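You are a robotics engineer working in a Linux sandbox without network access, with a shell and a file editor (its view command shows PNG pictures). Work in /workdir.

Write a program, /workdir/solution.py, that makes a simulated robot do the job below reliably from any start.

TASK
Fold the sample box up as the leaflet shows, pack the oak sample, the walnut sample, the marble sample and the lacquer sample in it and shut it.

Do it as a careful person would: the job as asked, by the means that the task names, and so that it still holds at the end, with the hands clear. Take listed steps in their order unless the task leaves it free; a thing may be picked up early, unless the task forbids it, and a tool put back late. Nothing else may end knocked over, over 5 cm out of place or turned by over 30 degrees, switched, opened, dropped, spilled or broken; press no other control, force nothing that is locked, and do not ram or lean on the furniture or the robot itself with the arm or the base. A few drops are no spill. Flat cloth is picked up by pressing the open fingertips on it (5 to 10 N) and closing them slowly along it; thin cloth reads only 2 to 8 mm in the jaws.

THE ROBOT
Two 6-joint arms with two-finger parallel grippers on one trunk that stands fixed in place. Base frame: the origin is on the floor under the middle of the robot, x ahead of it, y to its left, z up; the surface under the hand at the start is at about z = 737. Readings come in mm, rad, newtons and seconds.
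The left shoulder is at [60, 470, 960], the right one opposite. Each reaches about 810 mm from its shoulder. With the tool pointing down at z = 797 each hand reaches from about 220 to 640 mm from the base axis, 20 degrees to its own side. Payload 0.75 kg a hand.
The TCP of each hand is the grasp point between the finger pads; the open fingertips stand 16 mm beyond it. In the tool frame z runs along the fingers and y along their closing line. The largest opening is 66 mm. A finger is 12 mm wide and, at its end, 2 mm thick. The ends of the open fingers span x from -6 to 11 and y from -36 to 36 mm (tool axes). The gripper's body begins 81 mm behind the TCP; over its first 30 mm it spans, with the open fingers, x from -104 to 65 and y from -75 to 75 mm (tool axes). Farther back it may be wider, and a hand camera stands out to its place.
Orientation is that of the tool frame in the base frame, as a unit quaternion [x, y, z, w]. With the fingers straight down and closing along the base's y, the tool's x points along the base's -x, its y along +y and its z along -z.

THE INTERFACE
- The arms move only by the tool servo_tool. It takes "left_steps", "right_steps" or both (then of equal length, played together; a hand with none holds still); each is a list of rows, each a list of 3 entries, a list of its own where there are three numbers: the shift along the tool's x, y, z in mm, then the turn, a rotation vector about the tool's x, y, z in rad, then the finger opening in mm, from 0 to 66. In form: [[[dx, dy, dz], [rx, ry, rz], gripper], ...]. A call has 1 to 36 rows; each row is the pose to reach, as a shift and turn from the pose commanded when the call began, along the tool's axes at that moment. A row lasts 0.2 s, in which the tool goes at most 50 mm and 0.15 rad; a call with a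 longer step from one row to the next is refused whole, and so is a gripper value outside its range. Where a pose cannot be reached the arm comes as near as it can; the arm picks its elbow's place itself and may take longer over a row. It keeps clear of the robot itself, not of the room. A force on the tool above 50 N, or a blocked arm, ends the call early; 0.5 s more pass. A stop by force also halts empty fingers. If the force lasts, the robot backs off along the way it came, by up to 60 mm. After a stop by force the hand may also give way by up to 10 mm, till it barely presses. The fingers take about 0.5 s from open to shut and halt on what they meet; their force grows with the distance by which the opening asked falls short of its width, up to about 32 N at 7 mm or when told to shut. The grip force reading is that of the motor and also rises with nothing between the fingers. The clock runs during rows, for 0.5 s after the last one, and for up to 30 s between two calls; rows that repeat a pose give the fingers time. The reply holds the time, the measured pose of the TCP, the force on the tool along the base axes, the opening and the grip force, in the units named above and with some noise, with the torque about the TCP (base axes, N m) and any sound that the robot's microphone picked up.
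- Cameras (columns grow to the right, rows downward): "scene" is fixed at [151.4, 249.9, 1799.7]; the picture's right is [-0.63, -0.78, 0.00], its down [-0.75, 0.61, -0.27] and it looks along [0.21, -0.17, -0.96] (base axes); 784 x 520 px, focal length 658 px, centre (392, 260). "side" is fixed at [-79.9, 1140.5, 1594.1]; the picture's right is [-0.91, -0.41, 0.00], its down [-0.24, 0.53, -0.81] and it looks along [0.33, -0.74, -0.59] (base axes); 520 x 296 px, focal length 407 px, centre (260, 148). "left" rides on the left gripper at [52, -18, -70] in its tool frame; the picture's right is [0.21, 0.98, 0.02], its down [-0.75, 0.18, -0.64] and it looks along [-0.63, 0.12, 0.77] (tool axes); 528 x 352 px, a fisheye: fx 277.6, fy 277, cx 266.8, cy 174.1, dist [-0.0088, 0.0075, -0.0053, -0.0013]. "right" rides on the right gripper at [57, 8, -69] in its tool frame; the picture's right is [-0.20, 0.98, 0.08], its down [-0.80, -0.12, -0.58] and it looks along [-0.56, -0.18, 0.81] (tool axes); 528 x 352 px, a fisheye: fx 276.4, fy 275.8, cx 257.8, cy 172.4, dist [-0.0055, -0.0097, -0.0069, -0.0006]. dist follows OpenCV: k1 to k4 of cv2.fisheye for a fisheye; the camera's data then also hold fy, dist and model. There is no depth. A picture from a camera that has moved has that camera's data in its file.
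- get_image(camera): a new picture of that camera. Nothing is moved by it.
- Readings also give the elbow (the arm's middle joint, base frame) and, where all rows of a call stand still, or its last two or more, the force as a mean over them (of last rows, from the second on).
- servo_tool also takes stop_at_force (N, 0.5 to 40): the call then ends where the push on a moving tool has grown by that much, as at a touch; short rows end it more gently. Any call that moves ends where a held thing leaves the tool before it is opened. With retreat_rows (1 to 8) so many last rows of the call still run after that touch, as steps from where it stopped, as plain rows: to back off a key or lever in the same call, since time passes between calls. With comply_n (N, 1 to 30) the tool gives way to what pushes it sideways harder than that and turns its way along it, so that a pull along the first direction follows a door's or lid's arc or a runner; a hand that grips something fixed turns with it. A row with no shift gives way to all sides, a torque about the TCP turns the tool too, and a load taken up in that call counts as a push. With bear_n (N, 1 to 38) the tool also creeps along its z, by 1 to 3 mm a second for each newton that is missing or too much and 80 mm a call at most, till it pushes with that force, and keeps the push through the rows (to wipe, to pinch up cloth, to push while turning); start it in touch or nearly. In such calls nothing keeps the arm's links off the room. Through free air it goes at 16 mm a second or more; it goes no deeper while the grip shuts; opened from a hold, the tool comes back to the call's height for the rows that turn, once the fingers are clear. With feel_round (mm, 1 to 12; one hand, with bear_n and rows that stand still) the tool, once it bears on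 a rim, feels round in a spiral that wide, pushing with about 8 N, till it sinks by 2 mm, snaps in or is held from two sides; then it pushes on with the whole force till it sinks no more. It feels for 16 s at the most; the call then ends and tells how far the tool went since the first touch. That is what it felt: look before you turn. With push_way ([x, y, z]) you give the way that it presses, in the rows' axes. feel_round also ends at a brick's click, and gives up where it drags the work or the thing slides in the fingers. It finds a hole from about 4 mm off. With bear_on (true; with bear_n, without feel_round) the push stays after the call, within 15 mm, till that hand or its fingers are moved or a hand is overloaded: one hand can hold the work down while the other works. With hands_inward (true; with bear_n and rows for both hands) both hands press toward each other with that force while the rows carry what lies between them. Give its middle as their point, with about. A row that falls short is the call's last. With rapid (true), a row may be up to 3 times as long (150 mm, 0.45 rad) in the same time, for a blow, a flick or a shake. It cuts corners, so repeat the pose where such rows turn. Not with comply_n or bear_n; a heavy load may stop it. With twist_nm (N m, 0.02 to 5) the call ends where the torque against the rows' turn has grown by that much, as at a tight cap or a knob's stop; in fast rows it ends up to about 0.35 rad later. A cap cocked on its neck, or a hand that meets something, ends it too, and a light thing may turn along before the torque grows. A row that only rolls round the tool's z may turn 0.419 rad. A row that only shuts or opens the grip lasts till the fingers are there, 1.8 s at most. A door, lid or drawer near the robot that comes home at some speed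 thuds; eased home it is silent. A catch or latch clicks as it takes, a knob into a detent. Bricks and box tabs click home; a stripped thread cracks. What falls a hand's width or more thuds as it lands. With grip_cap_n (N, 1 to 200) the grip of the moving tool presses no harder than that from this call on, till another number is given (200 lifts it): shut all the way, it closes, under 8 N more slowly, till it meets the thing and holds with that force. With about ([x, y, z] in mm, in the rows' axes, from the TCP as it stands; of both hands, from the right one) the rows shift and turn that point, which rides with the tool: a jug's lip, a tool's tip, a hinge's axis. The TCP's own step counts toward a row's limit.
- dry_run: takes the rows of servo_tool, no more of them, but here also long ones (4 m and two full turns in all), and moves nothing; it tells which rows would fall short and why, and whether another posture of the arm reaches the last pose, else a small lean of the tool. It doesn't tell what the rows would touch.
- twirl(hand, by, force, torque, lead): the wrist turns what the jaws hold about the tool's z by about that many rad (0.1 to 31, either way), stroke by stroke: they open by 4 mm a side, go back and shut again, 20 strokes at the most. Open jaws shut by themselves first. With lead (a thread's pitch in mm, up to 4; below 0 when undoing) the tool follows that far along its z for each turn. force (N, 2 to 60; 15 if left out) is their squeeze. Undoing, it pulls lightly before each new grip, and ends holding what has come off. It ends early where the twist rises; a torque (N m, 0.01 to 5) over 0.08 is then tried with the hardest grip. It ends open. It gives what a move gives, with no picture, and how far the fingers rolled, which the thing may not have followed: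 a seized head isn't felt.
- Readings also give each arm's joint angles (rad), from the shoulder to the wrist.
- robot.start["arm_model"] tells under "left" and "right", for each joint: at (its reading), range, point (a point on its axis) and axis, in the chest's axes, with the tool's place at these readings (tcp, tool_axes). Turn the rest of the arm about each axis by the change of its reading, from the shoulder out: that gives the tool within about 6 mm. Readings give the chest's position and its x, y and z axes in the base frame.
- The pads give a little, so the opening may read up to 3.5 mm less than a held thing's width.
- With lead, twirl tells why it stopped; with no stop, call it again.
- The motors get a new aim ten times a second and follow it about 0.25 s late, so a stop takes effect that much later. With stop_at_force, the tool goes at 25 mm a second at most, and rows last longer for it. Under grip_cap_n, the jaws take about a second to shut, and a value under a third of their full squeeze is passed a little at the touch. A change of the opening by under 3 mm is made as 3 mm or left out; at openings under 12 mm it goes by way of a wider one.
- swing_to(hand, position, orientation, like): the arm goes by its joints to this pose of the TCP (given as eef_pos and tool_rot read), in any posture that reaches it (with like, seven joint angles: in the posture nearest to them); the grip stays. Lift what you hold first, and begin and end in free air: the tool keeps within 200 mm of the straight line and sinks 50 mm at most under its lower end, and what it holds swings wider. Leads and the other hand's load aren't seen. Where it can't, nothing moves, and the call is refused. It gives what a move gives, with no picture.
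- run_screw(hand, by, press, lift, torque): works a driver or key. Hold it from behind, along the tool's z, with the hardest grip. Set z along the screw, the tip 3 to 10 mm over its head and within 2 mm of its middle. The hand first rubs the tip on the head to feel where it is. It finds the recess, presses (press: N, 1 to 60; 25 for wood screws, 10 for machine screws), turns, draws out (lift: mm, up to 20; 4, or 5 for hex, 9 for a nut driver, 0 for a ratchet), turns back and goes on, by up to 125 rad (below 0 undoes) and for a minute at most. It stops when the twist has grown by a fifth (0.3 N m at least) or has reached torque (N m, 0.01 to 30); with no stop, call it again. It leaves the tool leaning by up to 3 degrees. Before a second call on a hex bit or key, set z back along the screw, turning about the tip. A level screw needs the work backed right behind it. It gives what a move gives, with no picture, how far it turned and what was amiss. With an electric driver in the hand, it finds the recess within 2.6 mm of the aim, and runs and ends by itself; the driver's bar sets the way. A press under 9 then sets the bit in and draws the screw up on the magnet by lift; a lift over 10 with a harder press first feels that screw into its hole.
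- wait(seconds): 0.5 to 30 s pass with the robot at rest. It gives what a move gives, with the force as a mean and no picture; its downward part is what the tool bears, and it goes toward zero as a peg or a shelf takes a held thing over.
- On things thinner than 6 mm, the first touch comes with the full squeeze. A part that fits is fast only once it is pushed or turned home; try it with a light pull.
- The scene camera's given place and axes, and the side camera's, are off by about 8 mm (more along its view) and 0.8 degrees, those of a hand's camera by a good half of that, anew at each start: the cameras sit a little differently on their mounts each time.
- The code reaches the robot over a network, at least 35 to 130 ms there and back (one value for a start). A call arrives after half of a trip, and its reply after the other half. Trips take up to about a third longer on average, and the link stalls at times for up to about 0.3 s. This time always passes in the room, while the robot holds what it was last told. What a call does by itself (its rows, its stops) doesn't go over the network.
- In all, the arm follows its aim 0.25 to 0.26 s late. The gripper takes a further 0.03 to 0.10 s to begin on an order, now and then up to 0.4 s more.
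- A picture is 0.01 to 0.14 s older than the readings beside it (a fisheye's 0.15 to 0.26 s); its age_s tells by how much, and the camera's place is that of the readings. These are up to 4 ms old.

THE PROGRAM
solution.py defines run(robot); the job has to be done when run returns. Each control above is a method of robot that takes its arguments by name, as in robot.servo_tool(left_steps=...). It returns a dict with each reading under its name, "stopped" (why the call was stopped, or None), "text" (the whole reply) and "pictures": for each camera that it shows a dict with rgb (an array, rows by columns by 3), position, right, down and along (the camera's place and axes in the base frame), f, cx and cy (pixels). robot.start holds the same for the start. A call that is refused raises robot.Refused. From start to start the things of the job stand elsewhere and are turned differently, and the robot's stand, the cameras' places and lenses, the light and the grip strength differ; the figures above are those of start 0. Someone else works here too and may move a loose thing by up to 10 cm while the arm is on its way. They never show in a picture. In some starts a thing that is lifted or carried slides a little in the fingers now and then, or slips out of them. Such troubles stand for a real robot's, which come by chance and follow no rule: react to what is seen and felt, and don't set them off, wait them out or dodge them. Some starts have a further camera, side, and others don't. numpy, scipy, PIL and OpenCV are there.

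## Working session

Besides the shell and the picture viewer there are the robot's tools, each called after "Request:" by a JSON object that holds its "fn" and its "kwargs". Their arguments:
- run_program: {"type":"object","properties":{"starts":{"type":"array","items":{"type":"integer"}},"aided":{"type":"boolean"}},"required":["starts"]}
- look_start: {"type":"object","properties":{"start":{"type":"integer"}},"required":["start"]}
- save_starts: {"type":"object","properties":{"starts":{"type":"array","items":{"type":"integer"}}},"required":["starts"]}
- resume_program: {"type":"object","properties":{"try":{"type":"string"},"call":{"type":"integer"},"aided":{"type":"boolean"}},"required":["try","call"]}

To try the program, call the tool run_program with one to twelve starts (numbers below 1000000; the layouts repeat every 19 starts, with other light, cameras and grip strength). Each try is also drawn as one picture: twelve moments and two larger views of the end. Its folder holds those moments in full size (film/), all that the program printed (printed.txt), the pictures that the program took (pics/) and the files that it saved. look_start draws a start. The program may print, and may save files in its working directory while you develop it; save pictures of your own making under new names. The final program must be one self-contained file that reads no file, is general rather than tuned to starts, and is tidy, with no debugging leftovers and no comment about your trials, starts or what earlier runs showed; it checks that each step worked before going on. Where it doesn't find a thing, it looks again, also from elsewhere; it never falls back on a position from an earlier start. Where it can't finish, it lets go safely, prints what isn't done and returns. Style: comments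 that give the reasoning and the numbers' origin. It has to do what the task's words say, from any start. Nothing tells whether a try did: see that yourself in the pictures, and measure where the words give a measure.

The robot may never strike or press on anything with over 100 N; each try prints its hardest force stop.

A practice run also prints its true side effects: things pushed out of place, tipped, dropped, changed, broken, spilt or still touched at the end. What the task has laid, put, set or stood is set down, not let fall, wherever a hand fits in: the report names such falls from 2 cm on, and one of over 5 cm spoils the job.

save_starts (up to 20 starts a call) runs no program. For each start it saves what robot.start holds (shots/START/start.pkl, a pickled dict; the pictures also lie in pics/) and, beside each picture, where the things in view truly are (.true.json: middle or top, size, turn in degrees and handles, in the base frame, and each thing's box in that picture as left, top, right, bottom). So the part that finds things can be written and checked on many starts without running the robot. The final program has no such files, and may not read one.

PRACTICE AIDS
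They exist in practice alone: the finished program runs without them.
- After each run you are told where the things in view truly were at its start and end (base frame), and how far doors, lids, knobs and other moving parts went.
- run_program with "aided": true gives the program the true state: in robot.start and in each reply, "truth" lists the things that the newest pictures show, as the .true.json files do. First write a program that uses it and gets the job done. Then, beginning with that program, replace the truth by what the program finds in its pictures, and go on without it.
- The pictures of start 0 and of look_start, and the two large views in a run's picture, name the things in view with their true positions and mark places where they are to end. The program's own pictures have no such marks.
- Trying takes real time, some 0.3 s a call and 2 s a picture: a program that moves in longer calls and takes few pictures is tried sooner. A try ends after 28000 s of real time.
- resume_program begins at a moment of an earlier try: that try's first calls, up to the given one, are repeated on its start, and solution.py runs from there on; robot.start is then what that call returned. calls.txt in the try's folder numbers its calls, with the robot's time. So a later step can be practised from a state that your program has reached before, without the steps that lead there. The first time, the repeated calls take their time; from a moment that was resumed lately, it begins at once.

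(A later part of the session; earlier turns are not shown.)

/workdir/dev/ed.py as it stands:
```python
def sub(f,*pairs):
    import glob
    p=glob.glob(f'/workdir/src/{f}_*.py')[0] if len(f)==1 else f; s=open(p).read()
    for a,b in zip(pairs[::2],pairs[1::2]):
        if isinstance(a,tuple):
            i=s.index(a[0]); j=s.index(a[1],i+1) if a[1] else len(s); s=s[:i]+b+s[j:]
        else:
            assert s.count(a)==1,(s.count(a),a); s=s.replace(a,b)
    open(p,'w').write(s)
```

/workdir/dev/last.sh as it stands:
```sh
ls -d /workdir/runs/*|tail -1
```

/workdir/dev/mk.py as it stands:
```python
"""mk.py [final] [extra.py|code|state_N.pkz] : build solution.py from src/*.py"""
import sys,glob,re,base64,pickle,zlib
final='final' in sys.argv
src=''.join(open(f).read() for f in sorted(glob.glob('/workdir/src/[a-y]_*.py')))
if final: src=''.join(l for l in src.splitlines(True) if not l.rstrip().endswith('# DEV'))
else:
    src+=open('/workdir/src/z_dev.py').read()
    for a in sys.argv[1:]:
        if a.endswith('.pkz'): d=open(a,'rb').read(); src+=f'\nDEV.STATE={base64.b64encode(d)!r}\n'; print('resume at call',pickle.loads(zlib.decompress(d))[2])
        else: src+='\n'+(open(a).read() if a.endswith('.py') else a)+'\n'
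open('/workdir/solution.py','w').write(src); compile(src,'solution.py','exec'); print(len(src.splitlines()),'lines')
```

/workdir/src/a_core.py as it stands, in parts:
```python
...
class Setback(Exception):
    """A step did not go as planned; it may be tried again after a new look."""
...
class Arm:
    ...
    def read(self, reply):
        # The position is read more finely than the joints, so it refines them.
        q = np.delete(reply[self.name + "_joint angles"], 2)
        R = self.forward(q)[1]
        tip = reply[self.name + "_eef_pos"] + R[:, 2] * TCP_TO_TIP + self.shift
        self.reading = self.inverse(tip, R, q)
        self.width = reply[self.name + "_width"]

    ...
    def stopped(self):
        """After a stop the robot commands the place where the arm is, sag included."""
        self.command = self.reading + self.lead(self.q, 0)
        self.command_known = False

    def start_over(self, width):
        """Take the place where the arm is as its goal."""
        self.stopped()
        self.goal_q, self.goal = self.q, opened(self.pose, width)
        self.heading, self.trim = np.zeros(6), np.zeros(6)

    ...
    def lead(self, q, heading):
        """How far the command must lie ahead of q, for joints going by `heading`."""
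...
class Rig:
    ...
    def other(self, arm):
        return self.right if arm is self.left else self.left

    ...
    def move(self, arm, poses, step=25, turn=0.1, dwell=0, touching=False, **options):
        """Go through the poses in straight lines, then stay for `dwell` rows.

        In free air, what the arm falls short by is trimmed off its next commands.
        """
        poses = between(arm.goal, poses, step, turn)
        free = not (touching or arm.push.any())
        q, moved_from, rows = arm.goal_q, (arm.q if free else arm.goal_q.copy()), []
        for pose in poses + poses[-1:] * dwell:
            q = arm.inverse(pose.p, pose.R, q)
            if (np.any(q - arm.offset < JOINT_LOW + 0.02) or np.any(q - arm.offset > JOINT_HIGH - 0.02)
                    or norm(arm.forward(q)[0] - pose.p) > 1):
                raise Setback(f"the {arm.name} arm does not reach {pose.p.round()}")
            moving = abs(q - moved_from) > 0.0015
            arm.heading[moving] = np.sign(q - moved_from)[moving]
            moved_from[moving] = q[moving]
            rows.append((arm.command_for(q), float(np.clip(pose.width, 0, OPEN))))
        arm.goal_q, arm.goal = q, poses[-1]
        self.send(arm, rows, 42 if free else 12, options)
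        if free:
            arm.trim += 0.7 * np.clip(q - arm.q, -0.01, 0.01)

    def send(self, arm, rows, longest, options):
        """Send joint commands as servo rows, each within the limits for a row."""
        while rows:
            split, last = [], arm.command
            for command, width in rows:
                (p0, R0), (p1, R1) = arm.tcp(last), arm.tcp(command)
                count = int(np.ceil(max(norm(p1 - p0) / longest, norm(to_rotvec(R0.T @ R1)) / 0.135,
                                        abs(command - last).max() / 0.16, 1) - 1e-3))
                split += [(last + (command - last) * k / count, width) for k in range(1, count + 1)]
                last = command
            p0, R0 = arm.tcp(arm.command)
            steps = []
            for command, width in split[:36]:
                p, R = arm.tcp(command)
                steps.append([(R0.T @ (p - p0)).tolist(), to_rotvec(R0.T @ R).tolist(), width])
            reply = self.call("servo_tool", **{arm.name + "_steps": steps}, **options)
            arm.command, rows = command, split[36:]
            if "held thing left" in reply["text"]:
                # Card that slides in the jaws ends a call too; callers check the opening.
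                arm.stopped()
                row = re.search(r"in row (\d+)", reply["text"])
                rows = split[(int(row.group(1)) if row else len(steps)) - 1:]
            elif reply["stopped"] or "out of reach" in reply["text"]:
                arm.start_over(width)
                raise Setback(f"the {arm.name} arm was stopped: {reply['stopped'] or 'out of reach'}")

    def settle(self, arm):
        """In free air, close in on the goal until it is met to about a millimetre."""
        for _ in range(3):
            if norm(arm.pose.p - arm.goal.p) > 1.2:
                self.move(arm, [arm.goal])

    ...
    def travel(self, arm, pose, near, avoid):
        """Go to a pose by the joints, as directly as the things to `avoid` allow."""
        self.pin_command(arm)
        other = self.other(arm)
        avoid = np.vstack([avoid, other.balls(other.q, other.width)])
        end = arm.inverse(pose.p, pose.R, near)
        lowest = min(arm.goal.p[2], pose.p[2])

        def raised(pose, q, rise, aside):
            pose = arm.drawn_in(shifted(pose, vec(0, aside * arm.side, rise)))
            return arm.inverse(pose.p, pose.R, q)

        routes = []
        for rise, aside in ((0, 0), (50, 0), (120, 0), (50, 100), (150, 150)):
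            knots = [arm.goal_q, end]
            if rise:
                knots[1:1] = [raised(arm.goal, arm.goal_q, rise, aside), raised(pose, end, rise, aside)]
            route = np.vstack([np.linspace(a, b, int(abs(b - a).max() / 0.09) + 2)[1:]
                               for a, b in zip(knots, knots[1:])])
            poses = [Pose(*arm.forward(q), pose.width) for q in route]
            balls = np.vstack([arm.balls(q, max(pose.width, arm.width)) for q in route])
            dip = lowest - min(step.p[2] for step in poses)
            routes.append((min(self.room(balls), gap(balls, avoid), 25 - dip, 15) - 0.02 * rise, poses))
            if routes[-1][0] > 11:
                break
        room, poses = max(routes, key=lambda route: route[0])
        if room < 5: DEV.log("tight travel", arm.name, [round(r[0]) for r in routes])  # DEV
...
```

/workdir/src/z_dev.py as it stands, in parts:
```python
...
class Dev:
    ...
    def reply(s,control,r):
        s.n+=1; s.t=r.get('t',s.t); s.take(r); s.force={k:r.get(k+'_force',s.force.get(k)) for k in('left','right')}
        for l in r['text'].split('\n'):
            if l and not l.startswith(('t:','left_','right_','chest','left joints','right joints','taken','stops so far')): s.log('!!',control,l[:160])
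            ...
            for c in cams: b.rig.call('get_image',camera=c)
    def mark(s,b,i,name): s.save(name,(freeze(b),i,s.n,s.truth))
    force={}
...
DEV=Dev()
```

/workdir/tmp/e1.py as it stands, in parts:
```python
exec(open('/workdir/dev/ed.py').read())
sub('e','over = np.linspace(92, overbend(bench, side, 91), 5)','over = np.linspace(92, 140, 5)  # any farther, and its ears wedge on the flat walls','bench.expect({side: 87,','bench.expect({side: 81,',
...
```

Request:
{"fn": "resume_program", "kwargs": {"try": "062_start4", "call": 381, "aided": true}}

```text
start 4: the program ran to its end; ended at 1029 s after 41 calls; force stops 0; side effects: none; picture: runs/064_start4/film.png
truly, at the start (base frame, mm): sample box middle [411.0, 119.0, 733.0], turned 6.0 degrees; oak sample middle [558.0, -128.0, 740.0], turned 19.0 degrees; sample box inside top [411.0, 120.0, 734.0], turned 6.0 degrees; walnut sample middle [422.0, -217.0, 740.0], turned -43.0 degrees; marble sample middle [517.0, -280.0, 740.0], turned -156.0 degrees; lacquer sample middle [331.0, -157.0, 740.0], turned 121.0 degrees; sample box left front ear middle [309.0, -6.0, 733.0], turned to -0.0 degrees (shut 90.0, open 0.0); sample box left side middle [296.0, 105.0, 733.0], turned to 0.0 degrees (shut 90.0, open 0.0); sample box front wall middle [424.0, 8.0, 733.0], turned to -0.0 degrees (shut 90.0, open 0.0); sample box wall top middle [427.0, -19.0, 733.0], turned to -0.0 degrees (shut 90.0, open 0.0); sample box inner wall middle [430.0, -45.0, 733.0], turned to 0.0 degrees (shut 90.0, open 0.0); sample box left back ear middle [284.0, 215.0, 733.0], turned to 0.0 degrees (shut 90.0, open 0.0); sample box back wall middle [399.0, 229.0, 733.0], turned to -0.0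 degrees (shut 90.0, open 0.0); sample box right front ear middle [539.0, 20.0, 733.0], turned to -0.0 degrees (shut 90.0, open 0.0); sample box right side middle [526.0, 132.0, 733.0], turned to 0.0 degrees (shut 90.0, open 0.0); sample box left lid wing middle [281.0, 325.0, 733.0], turned to 0.0 degrees (shut 90.0, open 0.0)
truly, at the end (base frame, mm): sample box middle [397.0, -23.0, 733.0], turned 2.0 degrees; oak sample middle [571.0, -210.0, 740.0], turned -63.0 degrees; sample box inside top [397.0, -22.0, 734.0], turned 2.0 degrees; walnut sample middle [289.0, -289.0, 740.0], turned -51.0 degrees; marble sample middle [517.0, -280.0, 740.0], turned -156.0 degrees; lacquer sample middle [318.0, -391.0, 740.0], turned 107.0 degrees; sample box lid flap middle [390.0, 229.0, 884.0], turned to -1.4 degrees (shut 90.0, open 0.0); sample box left lid wing middle [286.0, 161.0, 811.0], turned to 0.0 degrees (shut 90.0, open 0.0); sample box lid middle [392.0, 162.0, 808.0], turned to 32.2 degrees (shut 90.0, open 0.0); sample box right lid wing middle [497.0, 167.0, 811.0], turned to 0.0 degrees (shut 90.0, open 0.0); sample box wall top middle [399.0, -107.0, 781.0], turned to 76.7 degrees (shut 90.0, open 0.0); sample box front wall middle [399.0, -110.0, 757.0], turned to 89.6 degrees (shut 90.0, open 0.0); sample box inner wall middle [399.0, -103.0, 759.0], turned to 102.2 degrees (shut 90.0, open 0.0); sample box back wall middle [394.0, 86.0, 740.0], turned to 17.0 degrees (shut 90.0, open 0.0); sample box left back ear middle [329.0, 56.0, 757.0], turned to 93.0 degrees (shut 90.0, open 0.0); sample box left side middle [305.0, -26.0, 757.0], turned to 88.8 degrees (shut 90.0, open 0.0)
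truly, parts that move: sample box left front ear turns from 90 (shut) to 0 (open) degrees: -0 at the start, -0 to 90 on the way, 89.6 at the end; sample box left side turns from 90 (shut) to 0 (open) degrees: 0 at the start, 0 to 88.8 on the way, 88.8 at the end; sample box front wall turns from 90 (shut) to 0 (open) degrees: -0 at the start, -0 to 90.5 on the way, 89.6 at the end; sample box wall top turns from 90 (shut) to 0 (open) degrees: -0 at the start, -0 to 79.7 on the way, 76.7 at the end; sample box inner wall turns from 90 (shut) to 0 (open) degrees: 0 at the start, 0 to 102.6 on the way, 102.2 at the end; sample box left back ear turns from 90 (shut) to 0 (open) degrees: 0 at the start, 0 to 93.1 on the way, 93 at the end; sample box back wall turns from 90 (shut) to 0 (open) degrees: -0 at the start, -0 to 17 on the way, 17 at the end; sample box right front ear turns from 90 (shut) to 0 (open) degrees: -0 at the start, -0 to 90 on the way, 89.6 at the end
Could not raise the back wall: the back wall stands at 17 degrees.
```

```bash
cd /workdir && cat $(dev/last.sh)/log.txt | cut -c1-190
```

```text
#381 ===== 9 raise the back wall t=0
#381 plan hold the front wall right (0, -1) 43 43
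#392   tipped lag 0,-1,-1 push 0,0,0 w8.2 err -1,2,2,0 tilt6 FW=90 WT=79 IW=102 RS=89 LS=89 RFE=90 LFE=90 RBE=94
#393   round lag 5,-4,6 push 0,0,0 w60.2 err -1,2,2,0 tilt6 
#394 !! servo_tool stopped in row 5 (left hand): the held thing left the tool; the commanded pose is now the measured one
#395   grip lag -9,5,-6 push 0,0,0 w8.2 err 5,-4,2,-1 tilt6 FL=28
#397   0 F[-2 -1 -8] lag -10,10,-18 push 0,0,0 w7.8 err 4,-6,2,-1 tilt1 L=6 FL=23
#398 !! servo_tool stopped in row 4 (left hand): the held thing left the tool; the commanded pose is now the measured one
#399   1 F[-1  0 -6] lag -4,12,-17 push 0,0,0 w7.0 err 3,-6,2,-1 tilt1 L=10 FL=20
#400   2 F[-1  2 -7] lag 0,14,-19 push 0,0,0 w7.0 err 2,-6,2,0 tilt1 L=15
#401   3 F[ 1  1 -7] lag 3,14,-18 push 0,0,0 w7.0 err 1,-5,2,0 tilt1 L=27
#402   4 F[-9  6  0] lag 6,11,-17 push 0,0,0 w7.0 err 0,-5,2,0 tilt1 L=38
#403   5 F[-9  7 -3] lag 8,11,-17 push 0,0,0 w7.2 err 0,-5,2,1 tilt1 L=47 FL=13
#404   6 F[-10   9  -2] lag 10,9,-19 push 0,0,0 w7.8 err -1,-5,2,1 tilt1 L=57 FL=5
#405   7 F[-11  10  -4] lag 9,7,-18 push 0,0,0 w8.0 err -1,-5,2,1 tilt2 L=61 FL=-3
#406   8 F[-13  12  -2] lag 10,6,-18 push 0,0,0 w8.0 err -2,-5,2,1 tilt2 L=64 FL=-12
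#408 !! servo_tool stopped in row 9 (left hand): the held thing left the tool; the commanded pose is now the measured one
#409   0 F[ 5 -5 -2] lag 10,10,-20 push 0,0,0 w7.0 err -2,-5,2,1 L=54 FL=-2
#410   1 F[ 9 -6 -1] lag 7,11,-20 push 0,0,0 w7.0 err -1,-5,2,1 L=44
#411   2 F[ 9 -4 -2] lag 2,11,-20 push 0,0,0 w7.0 err -1,-5,2,0 L=36
#412   3 F[ 6 -4 -3] lag 2,12,-19 push 0,0,0 w49.8 err -1,-5,2,0 L=32
#420   look 248 479  [396. -25.] 2 err -2,-2,2,0 WT=77 BW=17 LBE=93
#420 SETBACK the back wall stands at 17 degrees
```

```bash
cd /workdir && for r in 042 043 044 045; do echo $r; grep -E "BW=" runs/${r}_start4/log.txt | sed -E 's/ (FW|IW|WT|LFE|RFE|LS|RS)=[0-9]+//g; s/box [^ ]+ y[^ ]+//' | cut -c1-130 | awk 'NR%2==1' | head -12; done; sed -n '/^class Arm/,/^def gap/p' src/a_core.py | grep -vE '^\s*$' | sed -n '/def lead\|def command_for/,/def balls/p'; sed -n '/def stopped/,/def start_over/p' src/a_core.py
```

```text
042
043
044
up #292 l[-87.0,207.8,76.8] F[-8,14,1] w2  t2 BW=15 L=10 LBE=77 LF=94 LLW=91
to 70 #303 l[0.3,156.3,171.9] F[1,2,-4] w66  t0 BW=10 L=70 LF=94 LLW=89 RLW=83
to 130 #306 l[-5.4,-1.1,158.3] F[-8,9,-1] w66  t0 BW=2 L=24 LBE=77 LLW=89 RBE=80
alone #311 l[-6.2,-32.8,121.3] F[-10,11,0] w66  t0 BW=2 L=24 LBE=77 LLW=89 RBE=80
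to 168 #313 l[-6.1,-47.1,81.7] F[-8,12,2] w66  t0 BW=2 L=24 LBE=77 LLW=89 RBE=80
to 176 #315 l[-6.7,-56.6,64.3] F[-6,10,3] w66  t0 BW=2 L=24 LBE=77 LLW=89 RBE=80
press5 #317 l[-9.0,-56.6,47.5] F[-7,9,3] w66  t0 BW=2 L=24 LBE=77 LLW=89 RBE=80
press20 #319 l[-13.8,-48.1,23.4] F[1,-1,3] w66  t0 BW=2 L=24 LBE=77 LLW=89 RBE=80
045
up #304 l[-86.5,207.9,76.7] F[-7,15,1] w2  t2 BW=20 L=4 LBE=89 LF=94 LLW=91
under #311 l[0.7,262.0,52.4] F[-6,3,6] w66  t0 BW=23 L=-1 LF=94 LLW=89 RLW=83
to 50 #313 l[1.8,209.2,136.1] F[0,1,-6] w66  t0 BW=46 L=6 LF=94 LLW=89 RLW=83
to 90 #315 l[0.4,102.0,185.7] F[-7,7,1] w66  t0 BW=81 L=9 LF=94 LLW=89 RLW=83
to 130 #317 l[0.2,2.1,160.2] F[-8,10,0] w66  t0 BW=91 L=37 LF=94 LLW=89 RLW=83
alone #322 l[-1.3,-29.7,124.8] F[-8,11,2] w66  t0 BW=90 L=56 LF=94 LLW=89 RLW=87
to 168 #324 l[-0.7,-45.6,85.2] F[-8,11,3] w66  t0 BW=90 L=74 LF=94 LLW=89 RLW=87
to 176 #326 l[4.0,-57.8,82.8] F[-7,14,11] w66  t0 BW=90 L=76 LF=94 LLW=89 RLW=87
press5 #328 l[5.8,-63.3,82.4] F[-9,16,20] w66  t0 BW=91 L=76 LF=94 LLW=89 RLW=87
press20 #330 l[5.7,-63.0,81.7] F[-1,7,31] w66  t0 BW=90 L=76 LF=93 LLW=89 RLW=87
    def lead(self, q, heading):
        """How far the command must lie ahead of q, for joints going by `heading`."""
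        shoulder, elbow, wrist, R, axes = self.chain(q)
        pivots = vec(shoulder, shoulder, elbow, wrist, wrist, wrist)
        load = np.zeros(6)
        for mass, middle, carriers in ((0.8, 0.3 * shoulder + 0.7 * elbow, 2),
                                       (0.85, 0.3 * elbow + 0.7 * wrist, 3),
                                       (0.9, wrist + R[:, 2] * 90, 5)):
            lever = middle - pivots
            torque = (axes[:, 1] * lever[:, 0] - axes[:, 0] * lever[:, 1]) * mass * 9.81e-3
            load[:carriers] += torque[:carriers]
        return load * SAG + heading * (DEAD_BAND + abs(load) * DEAD_BAND_PER_LOAD)
    def command_for(self, q):
        """The command that brings the joints to q while the tips exert `push`."""
        shoulder, elbow, wrist, R, axes = self.chain(q)
        levers = (wrist + R[:, 2] * WRIST_TO_TIP
                  - vec(shoulder, shoulder, elbow, wrist, wrist, wrist))
        give = np.cross(axes, levers) @ self.push / 1000 / STIFFNESS
        return q - self.offset + self.lead(q, self.heading) + self.trim + give
    def tcp(self, command):
        """The TCP's pose for a command, as the robot itself reckons it."""
        p, R = self.forward(command)
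        return p - self.shift - R[:, 2] * TCP_TO_TIP, R
    def balls(self, q, width):
    def stopped(self):
        """After a stop the robot commands the place where the arm is, sag included."""
        self.command = self.reading + self.lead(self.q, 0)
        self.command_known = False

    def start_over(self, width):
```

```bash
cd /workdir && cat > /tmp/p.py <<'E'
exec(open('/workdir/dev/ed.py').read())
sub('a','''        self.send(arm, rows, 42 if free else 12, options)
''','''        self.send(arm, rows, 42 if free else 12, options)
        DEV.moved(arm, free)  # DEV
''')
sub('z','''    def mark(s''','''    jf=None
    def moved(s,a,free):
        if s.jf is None: s.jf=open('joints.txt','w')
        print(s.n,a.side,int(free),int(a.command_known),*np.r_[a.goal_q,a.q,a.command+a.offset,a.heading,a.trim,a.push,a.lead(a.q,0)].round(5),file=s.jf,flush=True)
    def mark(s''')
E
python3 /tmp/p.py; python3 dev/mk.py runs/062_start4/state_9.pkz "DEV.cheat=True;DEV.patience=1;DEV.last=12"; sed -n 392,398p runs/064_start4/calls.txt | cut -c1-300
```

```text
resume at call 381
2149 lines
392 960.3 s servo_tool
393 962.5 s servo_tool
394 964.6 s servo_tool
395 966.2 s servo_tool
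396 968.0 s servo_tool
397 969.6 s servo_tool
398 971.6 s servo_tool
```

Request:
{"fn": "resume_program", "kwargs": {"try": "062_start4", "call": 381, "aided": true}}

```text
start 4: the program ran to its end; ended at 1030 s after 41 calls; force stops 0; side effects: none; picture: runs/065_start4/film.png
truly, at the start (base frame, mm): sample box middle [411.0, 119.0, 733.0], turned 6.0 degrees; oak sample middle [558.0, -128.0, 740.0], turned 19.0 degrees; sample box inside top [411.0, 120.0, 734.0], turned 6.0 degrees; walnut sample middle [422.0, -217.0, 740.0], turned -43.0 degrees; marble sample middle [517.0, -280.0, 740.0], turned -156.0 degrees; lacquer sample middle [331.0, -157.0, 740.0], turned 121.0 degrees; sample box left front ear middle [309.0, -6.0, 733.0], turned to -0.0 degrees (shut 90.0, open 0.0); sample box left side middle [296.0, 105.0, 733.0], turned to 0.0 degrees (shut 90.0, open 0.0); sample box front wall middle [424.0, 8.0, 733.0], turned to -0.0 degrees (shut 90.0, open 0.0); sample box wall top middle [427.0, -19.0, 733.0], turned to -0.0 degrees (shut 90.0, open 0.0); sample box inner wall middle [430.0, -45.0, 733.0], turned to 0.0 degrees (shut 90.0, open 0.0); sample box left back ear middle [284.0, 215.0, 733.0], turned to 0.0 degrees (shut 90.0, open 0.0); sample box back wall middle [399.0, 229.0, 733.0], turned to -0.0 degrees (shut 90.0, open 0.0); sample box right front ear middle [539.0, 20.0, 733.0], turned to -0.0 degrees (shut 90.0, open 0.0); sample box right side middle [526.0, 132.0, 733.0], turned to 0.0 degrees (shut 90.0, open 0.0); sample box left lid wing middle [281.0, 325.0, 733.0], turned to 0.0 degrees (shut 90.0, open 0.0)
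truly, at the end (base frame, mm): sample box middle [397.0, -24.0, 733.0], turned 1.0 degrees; oak sample middle [571.0, -210.0, 740.0], turned -63.0 degrees; sample box inside top [397.0, -23.0, 734.0], turned 1.0 degrees; walnut sample middle [289.0, -289.0, 740.0], turned -51.0 degrees; marble sample middle [517.0, -280.0, 740.0], turned -156.0 degrees; lacquer sample middle [318.0, -391.0, 740.0], turned 107.0 degrees; sample box lid flap middle [390.0, 228.0, 884.0], turned to -1.2 degrees (shut 90.0, open 0.0); sample box left lid wing middle [287.0, 161.0, 810.0], turned to 0.0 degrees (shut 90.0, open 0.0); sample box lid middle [392.0, 162.0, 808.0], turned to 33.8 degrees (shut 90.0, open 0.0); sample box right lid wing middle [498.0, 166.0, 810.0], turned to 0.0 degrees (shut 90.0, open 0.0); sample box wall top middle [399.0, -108.0, 781.0], turned to 76.9 degrees (shut 90.0, open 0.0); sample box front wall middle [399.0, -111.0, 757.0], turned to 89.6 degrees (shut 90.0, open 0.0); sample box inner wall middle [399.0, -104.0, 759.0], turned to 102.0 degrees (shut 90.0, open 0.0); sample box back wall middle [394.0, 86.0, 739.0], turned to 15.6 degrees (shut 90.0, open 0.0); sample box left back ear middle [330.0, 56.0, 757.0], turned to 93.0 degrees (shut 90.0, open 0.0); sample box left side middle [305.0, -27.0, 757.0], turned to 88.8 degrees (shut 90.0, open 0.0)
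truly, parts that move: sample box left front ear turns from 90 (shut) to 0 (open) degrees: -0 at the start, -0 to 90 on the way, 89.6 at the end; sample box left side turns from 90 (shut) to 0 (open) degrees: 0 at the start, 0 to 88.8 on the way, 88.8 at the end; sample box front wall turns from 90 (shut) to 0 (open) degrees: -0 at the start, -0 to 90.5 on the way, 89.6 at the end; sample box wall top turns from 90 (shut) to 0 (open) degrees: -0 at the start, -0 to 79.7 on the way, 76.9 at the end; sample box inner wall turns from 90 (shut) to 0 (open) degrees: 0 at the start, 0 to 102.4 on the way, 102 at the end; sample box left back ear turns from 90 (shut) to 0 (open) degrees: 0 at the start, 0 to 93.1 on the way, 93 at the end; sample box back wall turns from 90 (shut) to 0 (open) degrees: -0 at the start, -0 to 15.6 on the way, 15.6 at the end; sample box right front ear turns from 90 (shut) to 0 (open) degrees: -0 at the start, -0 to 90 on the way, 89.6 at the end
Could not raise the back wall: the back wall stands at 16 degrees.
```

```bash
cd /workdir && python3 - <<'E'
import numpy as np,subprocess
d=np.loadtxt(subprocess.getoutput('dev/last.sh')+'/joints.txt')
np.set_printoptions(linewidth=200,suppress=True)
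for r in d:
    if r[1]>0:
        g,q,c,h,t=r[4:34].reshape(5,6); l=r[37:43]
        print(int(r[0]),int(r[3]),q.round(1),'c-q-sag',((c-q-l)*1000).round().astype(int),''.join('+' if x>0 else '-' for x in h))
E
```

```text
386 1 [-0.1  0.4  2.2  1.2  1.  -0.9] c-q-sag [ -8  40   8 -62 -37  34] -+++--
387 1 [-0.1  0.5  2.2  1.2  0.9 -1.1] c-q-sag [-12  43  -3 -62 -40  30] -+-+--
388 1 [-0.1  0.5  2.2  1.2  0.9 -1.1] c-q-sag [-17  38  16 -63 -44  27] -++--+
389 1 [-0.1  0.5  2.2  1.2  0.9 -1.1] c-q-sag [-15  35  16 -65 -44  31] -++---
390 1 [-0.1  0.5  2.2  1.2  0.9 -1.1] c-q-sag [ -9   0   8 -71 -47  42] --+--+
393 1 [ 0.1  0.5  2.2  1.3  0.8 -1. ] c-q-sag [ -6  41   3 -59 -38  38] ++-+-+
395 0 [ 0.1  0.5  2.2  1.3  0.8 -0.9] c-q-sag [ -9   8   4   3  -6 -12] +-+-++
397 0 [ 0.2  0.4  2.2  1.1  0.8 -0.7] c-q-sag [ -2 -26  -8   0  -7   2] +----+
399 0 [ 0.2  0.3  2.2  1.   0.8 -0.5] c-q-sag [  7 -27 -10  -6   1   6] +---++
400 0 [ 0.3  0.2  2.1  0.8  0.8 -0.2] c-q-sag [  7 -29  -9  -4   4   6] +---++
401 0 [0.4 0.2 2.  0.6 0.8 0.1] c-q-sag [  8 -22 -16 -10   6   6] +---++
402 0 [0.5 0.2 1.9 0.5 0.9 0.3] c-q-sag [  7  12 -10  -6   2   5] ++--++
403 0 [0.6 0.2 1.8 0.4 0.9 0.5] c-q-sag [  6  15 -15 -10   6   9] ++--++
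404 0 [0.7 0.3 1.6 0.3 1.  0.6] c-q-sag [  3  11 -12 -10   6   7] ++--++
405 0 [0.8 0.4 1.4 0.2 1.1 0.8] c-q-sag [  1  17 -19 -10  10  12] ++--++
406 0 [0.8 0.5 1.2 0.1 1.3 0.9] c-q-sag [  0  19 -17 -13   5  12] ++--++
409 0 [0.7 0.3 1.6 0.3 1.  0.7] c-q-sag [  0 -24  -2  -1  -2   3] --++--
410 0 [0.5 0.2 1.8 0.5 0.9 0.4] c-q-sag [ -4 -22   2   5  -1 -13] --++--
411 0 [0.4 0.2 2.  0.7 0.8 0. ] c-q-sag [ -5 -22   4   5  -1 -10] --++--
412 0 [0.4 0.2 2.  0.7 0.8 0. ] c-q-sag [ -4 -20   3   4   0  -7] --++--
413 0 [0.3 0.1 2.  0.7 1.  0.1] c-q-sag [ -7 -24  -7   0   4  -4] ----++
417 1 [ 0.9  0.2  1.4 -0.1  1.5  0.2] c-q-sag [ 4 19 -6 -5  2  4] ++--++
419 1 [ 0.7  0.6  0.7 -0.   2.  -1.5] c-q-sag [-4 16  3  6  0  0] -+-++-
421 1 [ 0.4 -0.3  2.2  0.   1.3  0.4] c-q-sag [ -5 -17   6   1  -3   5] --+--+
```

```bash
cd /workdir && sed -n '/def start_over/,/^def /p' src/a_core.py; cat > /tmp/p.py <<'E'
exec(open('/workdir/dev/ed.py').read())
sub('a',('''            if "held thing left" in reply["text"]:''','''    def settle'''),
'''            other = self.other(arm)
            if "held thing left" in reply["text"]:
                # Card that slides in the jaws ends a call too; callers check the opening.
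                # A stop resets both hands' commands, so the other has to take up its push anew.
                arm.stopped()
                other.stopped()
                if other.push.any():
                    self.move(other, [other.goal])
                row = re.search(r"in row (\\d+)", reply["text"])
                rows = split[(int(row.group(1)) if row else len(steps)) - 1:]
            elif reply["stopped"] or "out of reach" in reply["text"]:
                arm.start_over(width)
                other.stopped()
                raise Setback(f"the {arm.name} arm was stopped: {reply['stopped'] or 'out of reach'}")

''')
E
python3 /tmp/p.py; python3 dev/mk.py runs/058_start4/state_8.pkz "DEV.cheat=True;DEV.patience=1;DEV.last=12"; cat > dev/jl.py <<'E'
import numpy as np,subprocess,sys
d=np.loadtxt((sys.argv[1] if sys.argv[1:] else subprocess.getoutput('dev/last.sh'))+'/joints.txt')
for s in(1,-1):
    r=d[(d[:,1]==s)&(d[:,2]==1)]; t=abs(r[:,28:34])*1000
    print(s,'trim max',t.max(0).round(),'at',r[t.max(1).argmax(),0],'median',np.median(t,0).round())
E
```

```text
    def start_over(self, width):
        """Take the place where the arm is as its goal."""
        self.stopped()
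        self.goal_q, self.goal = self.q, opened(self.pose, width)
        self.heading, self.trim = np.zeros(6), np.zeros(6)

    def chain(self, q):
        """Shoulder, elbow, wrist, the tool's axes and the six joint axes."""
        a = q * self.signs
        waist = about(2, a[0])
        fore = waist @ about(1, a[1] + a[2] - np.pi / 2)
        rolled = fore @ about(0, a[3])
        R = (rolled @ about(1, a[4]) @ about(0, a[5]))[:, ::-1] * [-1, 1, 1]
        shoulder = self.shoulder + self.shift
        elbow = shoulder + waist @ about(1, a[1] + KINK)[:, 2] * UPPER_ARM
        axes = vec(waist[:, 2], waist[:, 1], waist[:, 1], fore[:, 0], rolled[:, 1], R[:, 2])
        return shoulder, elbow, elbow + fore[:, 0] * FOREARM, R, axes * self.signs[:, None]

    def forward(self, q):
        wrist, R = self.chain(q)[2:4]
        return wrist + R[:, 2] * WRIST_TO_TIP, R

    def inverse(self, p, R, near):
        """Joint angles for a pose: of the two wrist postures, the one nearer `near`."""
        wrist = p - R[:, 2] * WRIST_TO_TIP - self.shoulder - self.shift
        a, b = UPPER_ARM, FOREARM
        span = np.clip(norm(wrist), 20, a + b - 1e-3)
        upper = (np.arctan2(norm(wrist[:2]), wrist[2])
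                 - np.arccos((a * a + span * span - b * b) / (2 * a * span)))
        bend = np.pi - np.arccos((a * a + b * b - span * span) / (2 * a * b))
        waist = np.arctan2(wrist[1], wrist[0])
        fore = about(2, waist) @ about(1, upper + bend - np.pi / 2)
        M = fore.T @ (R * [-1, 1, 1])[:, ::-1]
        postures = []
        for k in (1, -1):
            q = self.signs * vec(waist, upper - KINK, bend + KINK,
                                 np.arctan2(k * M[1, 0], -k * M[2, 0]),
                                 k * np.arccos(np.clip(M[0, 0], -1, 1)),
                                 np.arctan2(k * M[0, 1], k * M[0, 2]))
            postures.append(near + (q - near + np.pi) % (2 * np.pi) - np.pi)
        return min(postures, key=lambda q: abs(q - near).sum())

    def posture(self, pose):
        """Joint angles for a pose, with the forearm not rolled much past a quarter turn."""
        q = self.inverse(pose.p, pose.R, vec(0.8, 0.8, 1, 0, 0.3, 0))
        other = q * [1, 1, 1, 1, -1, 1] - np.sign(q) * [0, 0, 0, np.pi, 0, np.pi]
        return min(q, other, key=lambda q: abs(q[3]) + 0.66 * (q[4] < 0))

    def lead(self, q, heading):
        """How far the command must lie ahead of q, for joints going by `heading`."""
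        shoulder, elbow, wrist, R, axes = self.chain(q)
        pivots = vec(shoulder, shoulder, elbow, wrist, wrist, wrist)
        load = np.zeros(6)
        for mass, middle, carriers in ((0.8, 0.3 * shoulder + 0.7 * elbow, 2),
                                       (0.85, 0.3 * elbow + 0.7 * wrist, 3),
                                       (0.9, wrist + R[:, 2] * 90, 5)):
            lever = middle - pivots
            torque = (axes[:, 1] * lever[:, 0] - axes[:, 0] * lever[:, 1]) * mass * 9.81e-3
            load[:carriers] += torque[:carriers]
        return load * SAG + heading * (DEAD_BAND + abs(load) * DEAD_BAND_PER_LOAD)

    def command_for(self, q):
        """The command that brings the joints to q while the tips exert `push`."""
        shoulder, elbow, wrist, R, axes = self.chain(q)
        levers = (wrist + R[:, 2] * WRIST_TO_TIP
                  - vec(shoulder, shoulder, elbow, wrist, wrist, wrist))
        give = np.cross(axes, levers) @ self.push / 1000 / STIFFNESS
        return q - self.offset + self.lead(q, self.heading) + self.trim + give

    def tcp(self, command):
        """The TCP's pose for a command, as the robot itself reckons it."""
        p, R = self.forward(command)
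        return p - self.shift - R[:, 2] * TCP_TO_TIP, R

    def balls(self, q, width):
        """Rows of x, y, z, radius that cover the hand and the forearm."""
        _, elbow, wrist, R, _ = self.chain(q)
        hand = vec(*[(x, k * (width / 2 + y), height, radius)
                     for x, y, height, radius in FINGER_BALLS for k in (1, -1)], *BODY_BALLS)
        hand[:, 2] = WRIST_TO_TIP - hand[:, 2]
        hand[:, :3] = wrist + hand[:, :3] @ R.T
        forearm = np.full((6, 4), 40.0)
        forearm[:, :3] = wrist + np.outer(np.arange(1, 7) / 6, elbow - wrist)
        return np.vstack([hand, forearm])

    def drawn_in(self, pose):
        """The pose, drawn toward the shoulder if the wrist would be out of reach."""
        wrist = pose.p - pose.R[:, 2] * WRIST_TO_TIP - self.shoulder
        reach = np.sqrt(592 ** 2 - wrist[2] ** 2) - 0.15 * max(wrist[2], 0)
        return shifted(pose, -wrist * [1, 1, 0] * max(0, 1 - reach / norm(wrist[:2])))


def gap(balls, others):
resume at call 325
2155 lines
```

Request:
{"fn": "resume_program", "kwargs": {"try": "058_start4", "call": 325, "aided": true}}

```text
start 4: the program ran to its end; ended at 1210 s after 159 calls; force stops 0; side effects: none; picture: runs/066_start4/film.png
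truly, at the start (base frame, mm): sample box middle [411.0, 119.0, 733.0], turned 6.0 degrees; oak sample middle [558.0, -128.0, 740.0], turned 19.0 degrees; sample box inside top [411.0, 120.0, 734.0], turned 6.0 degrees; walnut sample middle [422.0, -217.0, 740.0], turned -43.0 degrees; marble sample middle [517.0, -280.0, 740.0], turned -156.0 degrees; lacquer sample middle [331.0, -157.0, 740.0], turned 121.0 degrees; sample box left front ear middle [309.0, -6.0, 733.0], turned to -0.0 degrees (shut 90.0, open 0.0); sample box left side middle [296.0, 105.0, 733.0], turned to 0.0 degrees (shut 90.0, open 0.0); sample box front wall middle [424.0, 8.0, 733.0], turned to -0.0 degrees (shut 90.0, open 0.0); sample box wall top middle [427.0, -19.0, 733.0], turned to -0.0 degrees (shut 90.0, open 0.0); sample box inner wall middle [430.0, -45.0, 733.0], turned to 0.0 degrees (shut 90.0, open 0.0); sample box left back ear middle [284.0, 215.0, 733.0], turned to 0.0 degrees (shut 90.0, open 0.0); sample box back wall middle [399.0, 229.0, 733.0], turned to -0.0 degrees (shut 90.0, open 0.0); sample box right front ear middle [539.0, 20.0, 733.0], turned to -0.0 degrees (shut 90.0, open 0.0); sample box right side middle [526.0, 132.0, 733.0], turned to 0.0 degrees (shut 90.0, open 0.0); sample box left lid wing middle [281.0, 325.0, 733.0], turned to 0.0 degrees (shut 90.0, open 0.0)
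truly, at the end (base frame, mm): sample box middle [395.0, -31.0, 733.0], turned 2.0 degrees; oak sample middle [571.0, -210.0, 740.0], turned -63.0 degrees; sample box inside top [395.0, -30.0, 734.0], turned 2.0 degrees; walnut sample middle [289.0, -289.0, 740.0], turned -51.0 degrees; marble sample middle [517.0, -280.0, 740.0], turned -156.0 degrees; lacquer sample middle [318.0, -391.0, 740.0], turned 107.0 degrees; sample box lid flap middle [384.0, 226.0, 871.0], turned to 66.5 degrees (shut 90.0, open 0.0); sample box left lid wing middle [297.0, 150.0, 823.0], turned to 80.9 degrees (shut 90.0, open 0.0); sample box lid middle [386.0, 162.0, 806.0], turned to -2.8 degrees (shut 90.0, open 0.0); sample box right lid wing middle [477.0, 158.0, 823.0], turned to 78.1 degrees (shut 90.0, open 0.0); sample box wall top middle [398.0, -115.0, 781.0], turned to 75.9 degrees (shut 90.0, open 0.0); sample box front wall middle [399.0, -118.0, 757.0], turned to 89.6 degrees (shut 90.0, open 0.0); sample box inner wall middle [398.0, -111.0, 759.0], turned to 103.0 degrees (shut 90.0, open 0.0); sample box right front ear middle [461.0, -112.0, 757.0], turned to 89.6 degrees (shut 90.0, open 0.0); sample box back wall middle [390.0, 75.0, 747.0], turned to 36.3 degrees (shut 90.0, open 0.0); sample box left back ear middle [326.0, 48.0, 757.0], turned to 92.8 degrees (shut 90.0, open 0.0)
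truly, parts that move: sample box left front ear turns from 90 (shut) to 0 (open) degrees: -0 at the start, -0 to 106.5 on the way, 89.6 at the end; sample box left side turns from 90 (shut) to 0 (open) degrees: 0 at the start, 0 to 88.8 on the way, 88.7 at the end; sample box front wall turns from 90 (shut) to 0 (open) degrees: -0 at the start, -0.1 to 93 on the way, 89.6 at the end; sample box wall top turns from 90 (shut) to 0 (open) degrees: -0 at the start, -0 to 80 on the way, 75.9 at the end; sample box inner wall turns from 90 (shut) to 0 (open) degrees: 0 at the start, 0 to 125.3 on the way, 103 at the end; sample box left back ear turns from 90 (shut) to 0 (open) degrees: 0 at the start, 0 to 93.2 on the way, 92.8 at the end; sample box back wall turns from 90 (shut) to 0 (open) degrees: -0 at the start, -1.8 to 38.5 on the way, 36.3 at the end; sample box right front ear turns from 90 (shut) to 0 (open) degrees: -0 at the start, -0 to 106.8 on the way, 89.6 at the end
```

```bash
cd /workdir && python3 dev/jl.py; cat $(dev/last.sh)/log.txt | sed -E 's/ push [^ ]+//; s/servo_tool stopped in row.*left the tool.*/slip/' | cut -c1-150 | tail -n +17
```

```text
1 trim max [ 7.  6.  8.  8.  7. 13.] at 400.0 median [2. 2. 2. 2. 2. 2.]
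-1 trim max [3. 5. 8. 4. 7. 7.] at 437.0 median [1. 2. 3. 1. 2. 3.]
#349 held fold the front wall (0, -1) 36 ((40, 2), 0, 15, -1, 66.0) 13 23 False
#360   look 212 259  [395. -36.] 3 err 0,0,2,1 WT=6(est 0)
#365   up lag 1,-1,1 w62.5 err -1,-1,2,0 FW=81 WT=17 IW=33
#366   0 F[-4 -4  7] lag 1,-1,0 w62.8 err -1,-1,2,0 WT=22 IW=52
#367   1 F[-5 -4 11] lag 1,2,4 w63.2 err -1,-1,2,0 FW=85 WT=20 IW=68 RFE=92 LFE=93
#368   2 F[-9 -9 20] lag 2,3,7 w50.8 err -1,-1,2,0 FW=93 WT=14 RFE=104 LFE=104
#369 !! slip
#371   3 F[-4 -6  7] lag 2,3,12 w43.0 err -1,-1,2,0 WT=18 IW=74 RS=80 LS=80 RFE=107 LFE=106
#371   curl lag 2,3,12 w43.0 err -1,-1,2,0 
#375   0 F[-10  -9  24] lag 4,7,17 w39.0 err -3,-3,2,0 WT=14 IW=83
#376   1 F[-15 -11  28] lag 4,10,21 w35.2 err -3,-3,2,0 WT=8 IW=93 RS=82 LS=82 RFE=103 LFE=103
#377   2 F[-6 -5 21] lag 4,10,20 w21.5 err -4,-10,2,0 tilt1 FW=87 WT=14 IW=119 RS=87 LS=87 RFE=89 LFE=89
#378   3 F[-7 -3 16] lag 3,9,10 w12.5 err -2,-7,2,0 tilt1 FW=90 WT=41 IW=125
#379   pinch lag 3,8,9 w10.0 err -2,-7,2,0 tilt2 WT=49
#380   rock 8 lag 0,2,0 w9.2 err -3,-6,2,1 WT=61 IW=118
#381   rock 12 lag 0,3,1 w10.5 err -3,-6,2,1 WT=68 IW=112
#382   rock 16 lag 0,4,1 w12.0 err -3,-6,2,1 WT=76 IW=105 RS=88 LS=88
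#383 !! servo_tool heard: click, click
#383   rock 20 lag 0,5,1 w14.0 err -3,-6,2,1 WT=80 IW=100
#390   look 400 509  [397. -33.] 3 err -1,-1,2,1 WT=78
#390 ===== 9 raise the back wall t=952
#390 plan hold the front wall right (0, -1) 43 43
#399   tipped lag 0,0,1 w8.2 err 1,1,2,0 tilt6 IW=103
#400   round lag 2,1,0 w60.2 err 1,1,2,0 tilt6 
#401 !! slip
#402 !! slip
#403   grip lag -4,0,-1 w7.5 err 3,2,2,0 tilt5 WT=76 FL=26
#405 !! slip
#407   0 F[-1  0 -8] lag -2,0,-3 w6.8 err 1,0,2,0 L=8 FL=17
#408   1 F[ 0  0 -7] lag -2,1,-3 w6.2 err 1,0,2,0 tilt1 L=12 FL=15
#409   2 F[ 2  1 -8] lag 0,0,-4 w6.2 err 1,0,2,0 tilt1 L=15
#410   3 F[ 2  2 -8] lag -1,1,-3 w6.5 err 1,0,2,0 tilt1 
#411   4 F[-6  6 -2] lag 0,1,-3 w6.2 err 1,0,2,0 tilt1 
#412   5 F[-7  6 -2] lag 0,2,-3 w6.5 err 1,0,2,0 tilt1 FL=12
#413   6 F[-7  8 -2] lag 0,2,-3 w6.8 err 1,0,2,0 FL=8
#414   7 F[-8  9 -2] lag 0,4,-2 w7.0 err 1,0,2,0 FL=3
#415   8 F[-8 11  0] lag 0,1,-1 w7.2 err 1,0,2,0 FL=-4
#417 !! slip
#419   0 F[10 -8  1] lag 0,-1,-4 w6.2 err 1,0,2,0 L=9 FL=2
#420   1 F[ 9 -7 -1] lag -1,-1,-6 w6.2 err 1,0,2,0 L=7
#421   2 F[ 9 -5 -2] lag -1,-2,-5 w6.2 err 1,0,2,0 
#422   3 F[ 7 -4 -4] lag -1,-1,-5 w50.0 err 1,0,2,0 L=4
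#430   look 316 469  [394. -35.] 3 err -1,-2,2,0 BW=37
#430 ===== 10 fold the right wing t=1029
#430 held fold the right wing (0, -1) 47 ((0, 2), 0, 0, 1, 66.0) 30 40 False
#442   look 282 363  [394. -36.] 3 err -1,-3,2,0 
#449   grip lag -1,-1,0 w2.0 err -1,-4,2,0 
#450   over lag 4,5,-5 w3.5 err -1,-4,2,0 L=-12 FL=-24 RW=130
#457   look 205 431  [395. -26.] 3 err 0,6,2,0 FL=-9
#457 ===== 11 fold the left wing t=1105
#457 held fold the left wing (0, 1) 46 ((0, 2), 0, 0, 1, 66.0) 30 40 True
#461   grip lag 1,-1,0 w1.8 err 0,6,2,0 
#462   over lag -3,0,0 w2.5 err 0,6,2,0 L=-6 FL=-28 LW=134
#469   look 224 459  [395. -25.] 4 err 0,7,2,1 FL=-11
#469 ===== 12 fold the flap t=1154
#469 held fold the flap (0, 1) 32 ((0, 2), 0, 0, 1, 66.0) 30 32 True
#473   grip lag -1,0,-1 w1.8 err 0,7,2,1 
#474   over lag -1,-6,0 w2.0 err 1,6,2,2 L=-2 FL=112
#481   look 243 517  [395. -27.] 4 err 1,4,2,1 FL=66
#481 ===== 13 pack the oak sample t=1197
```

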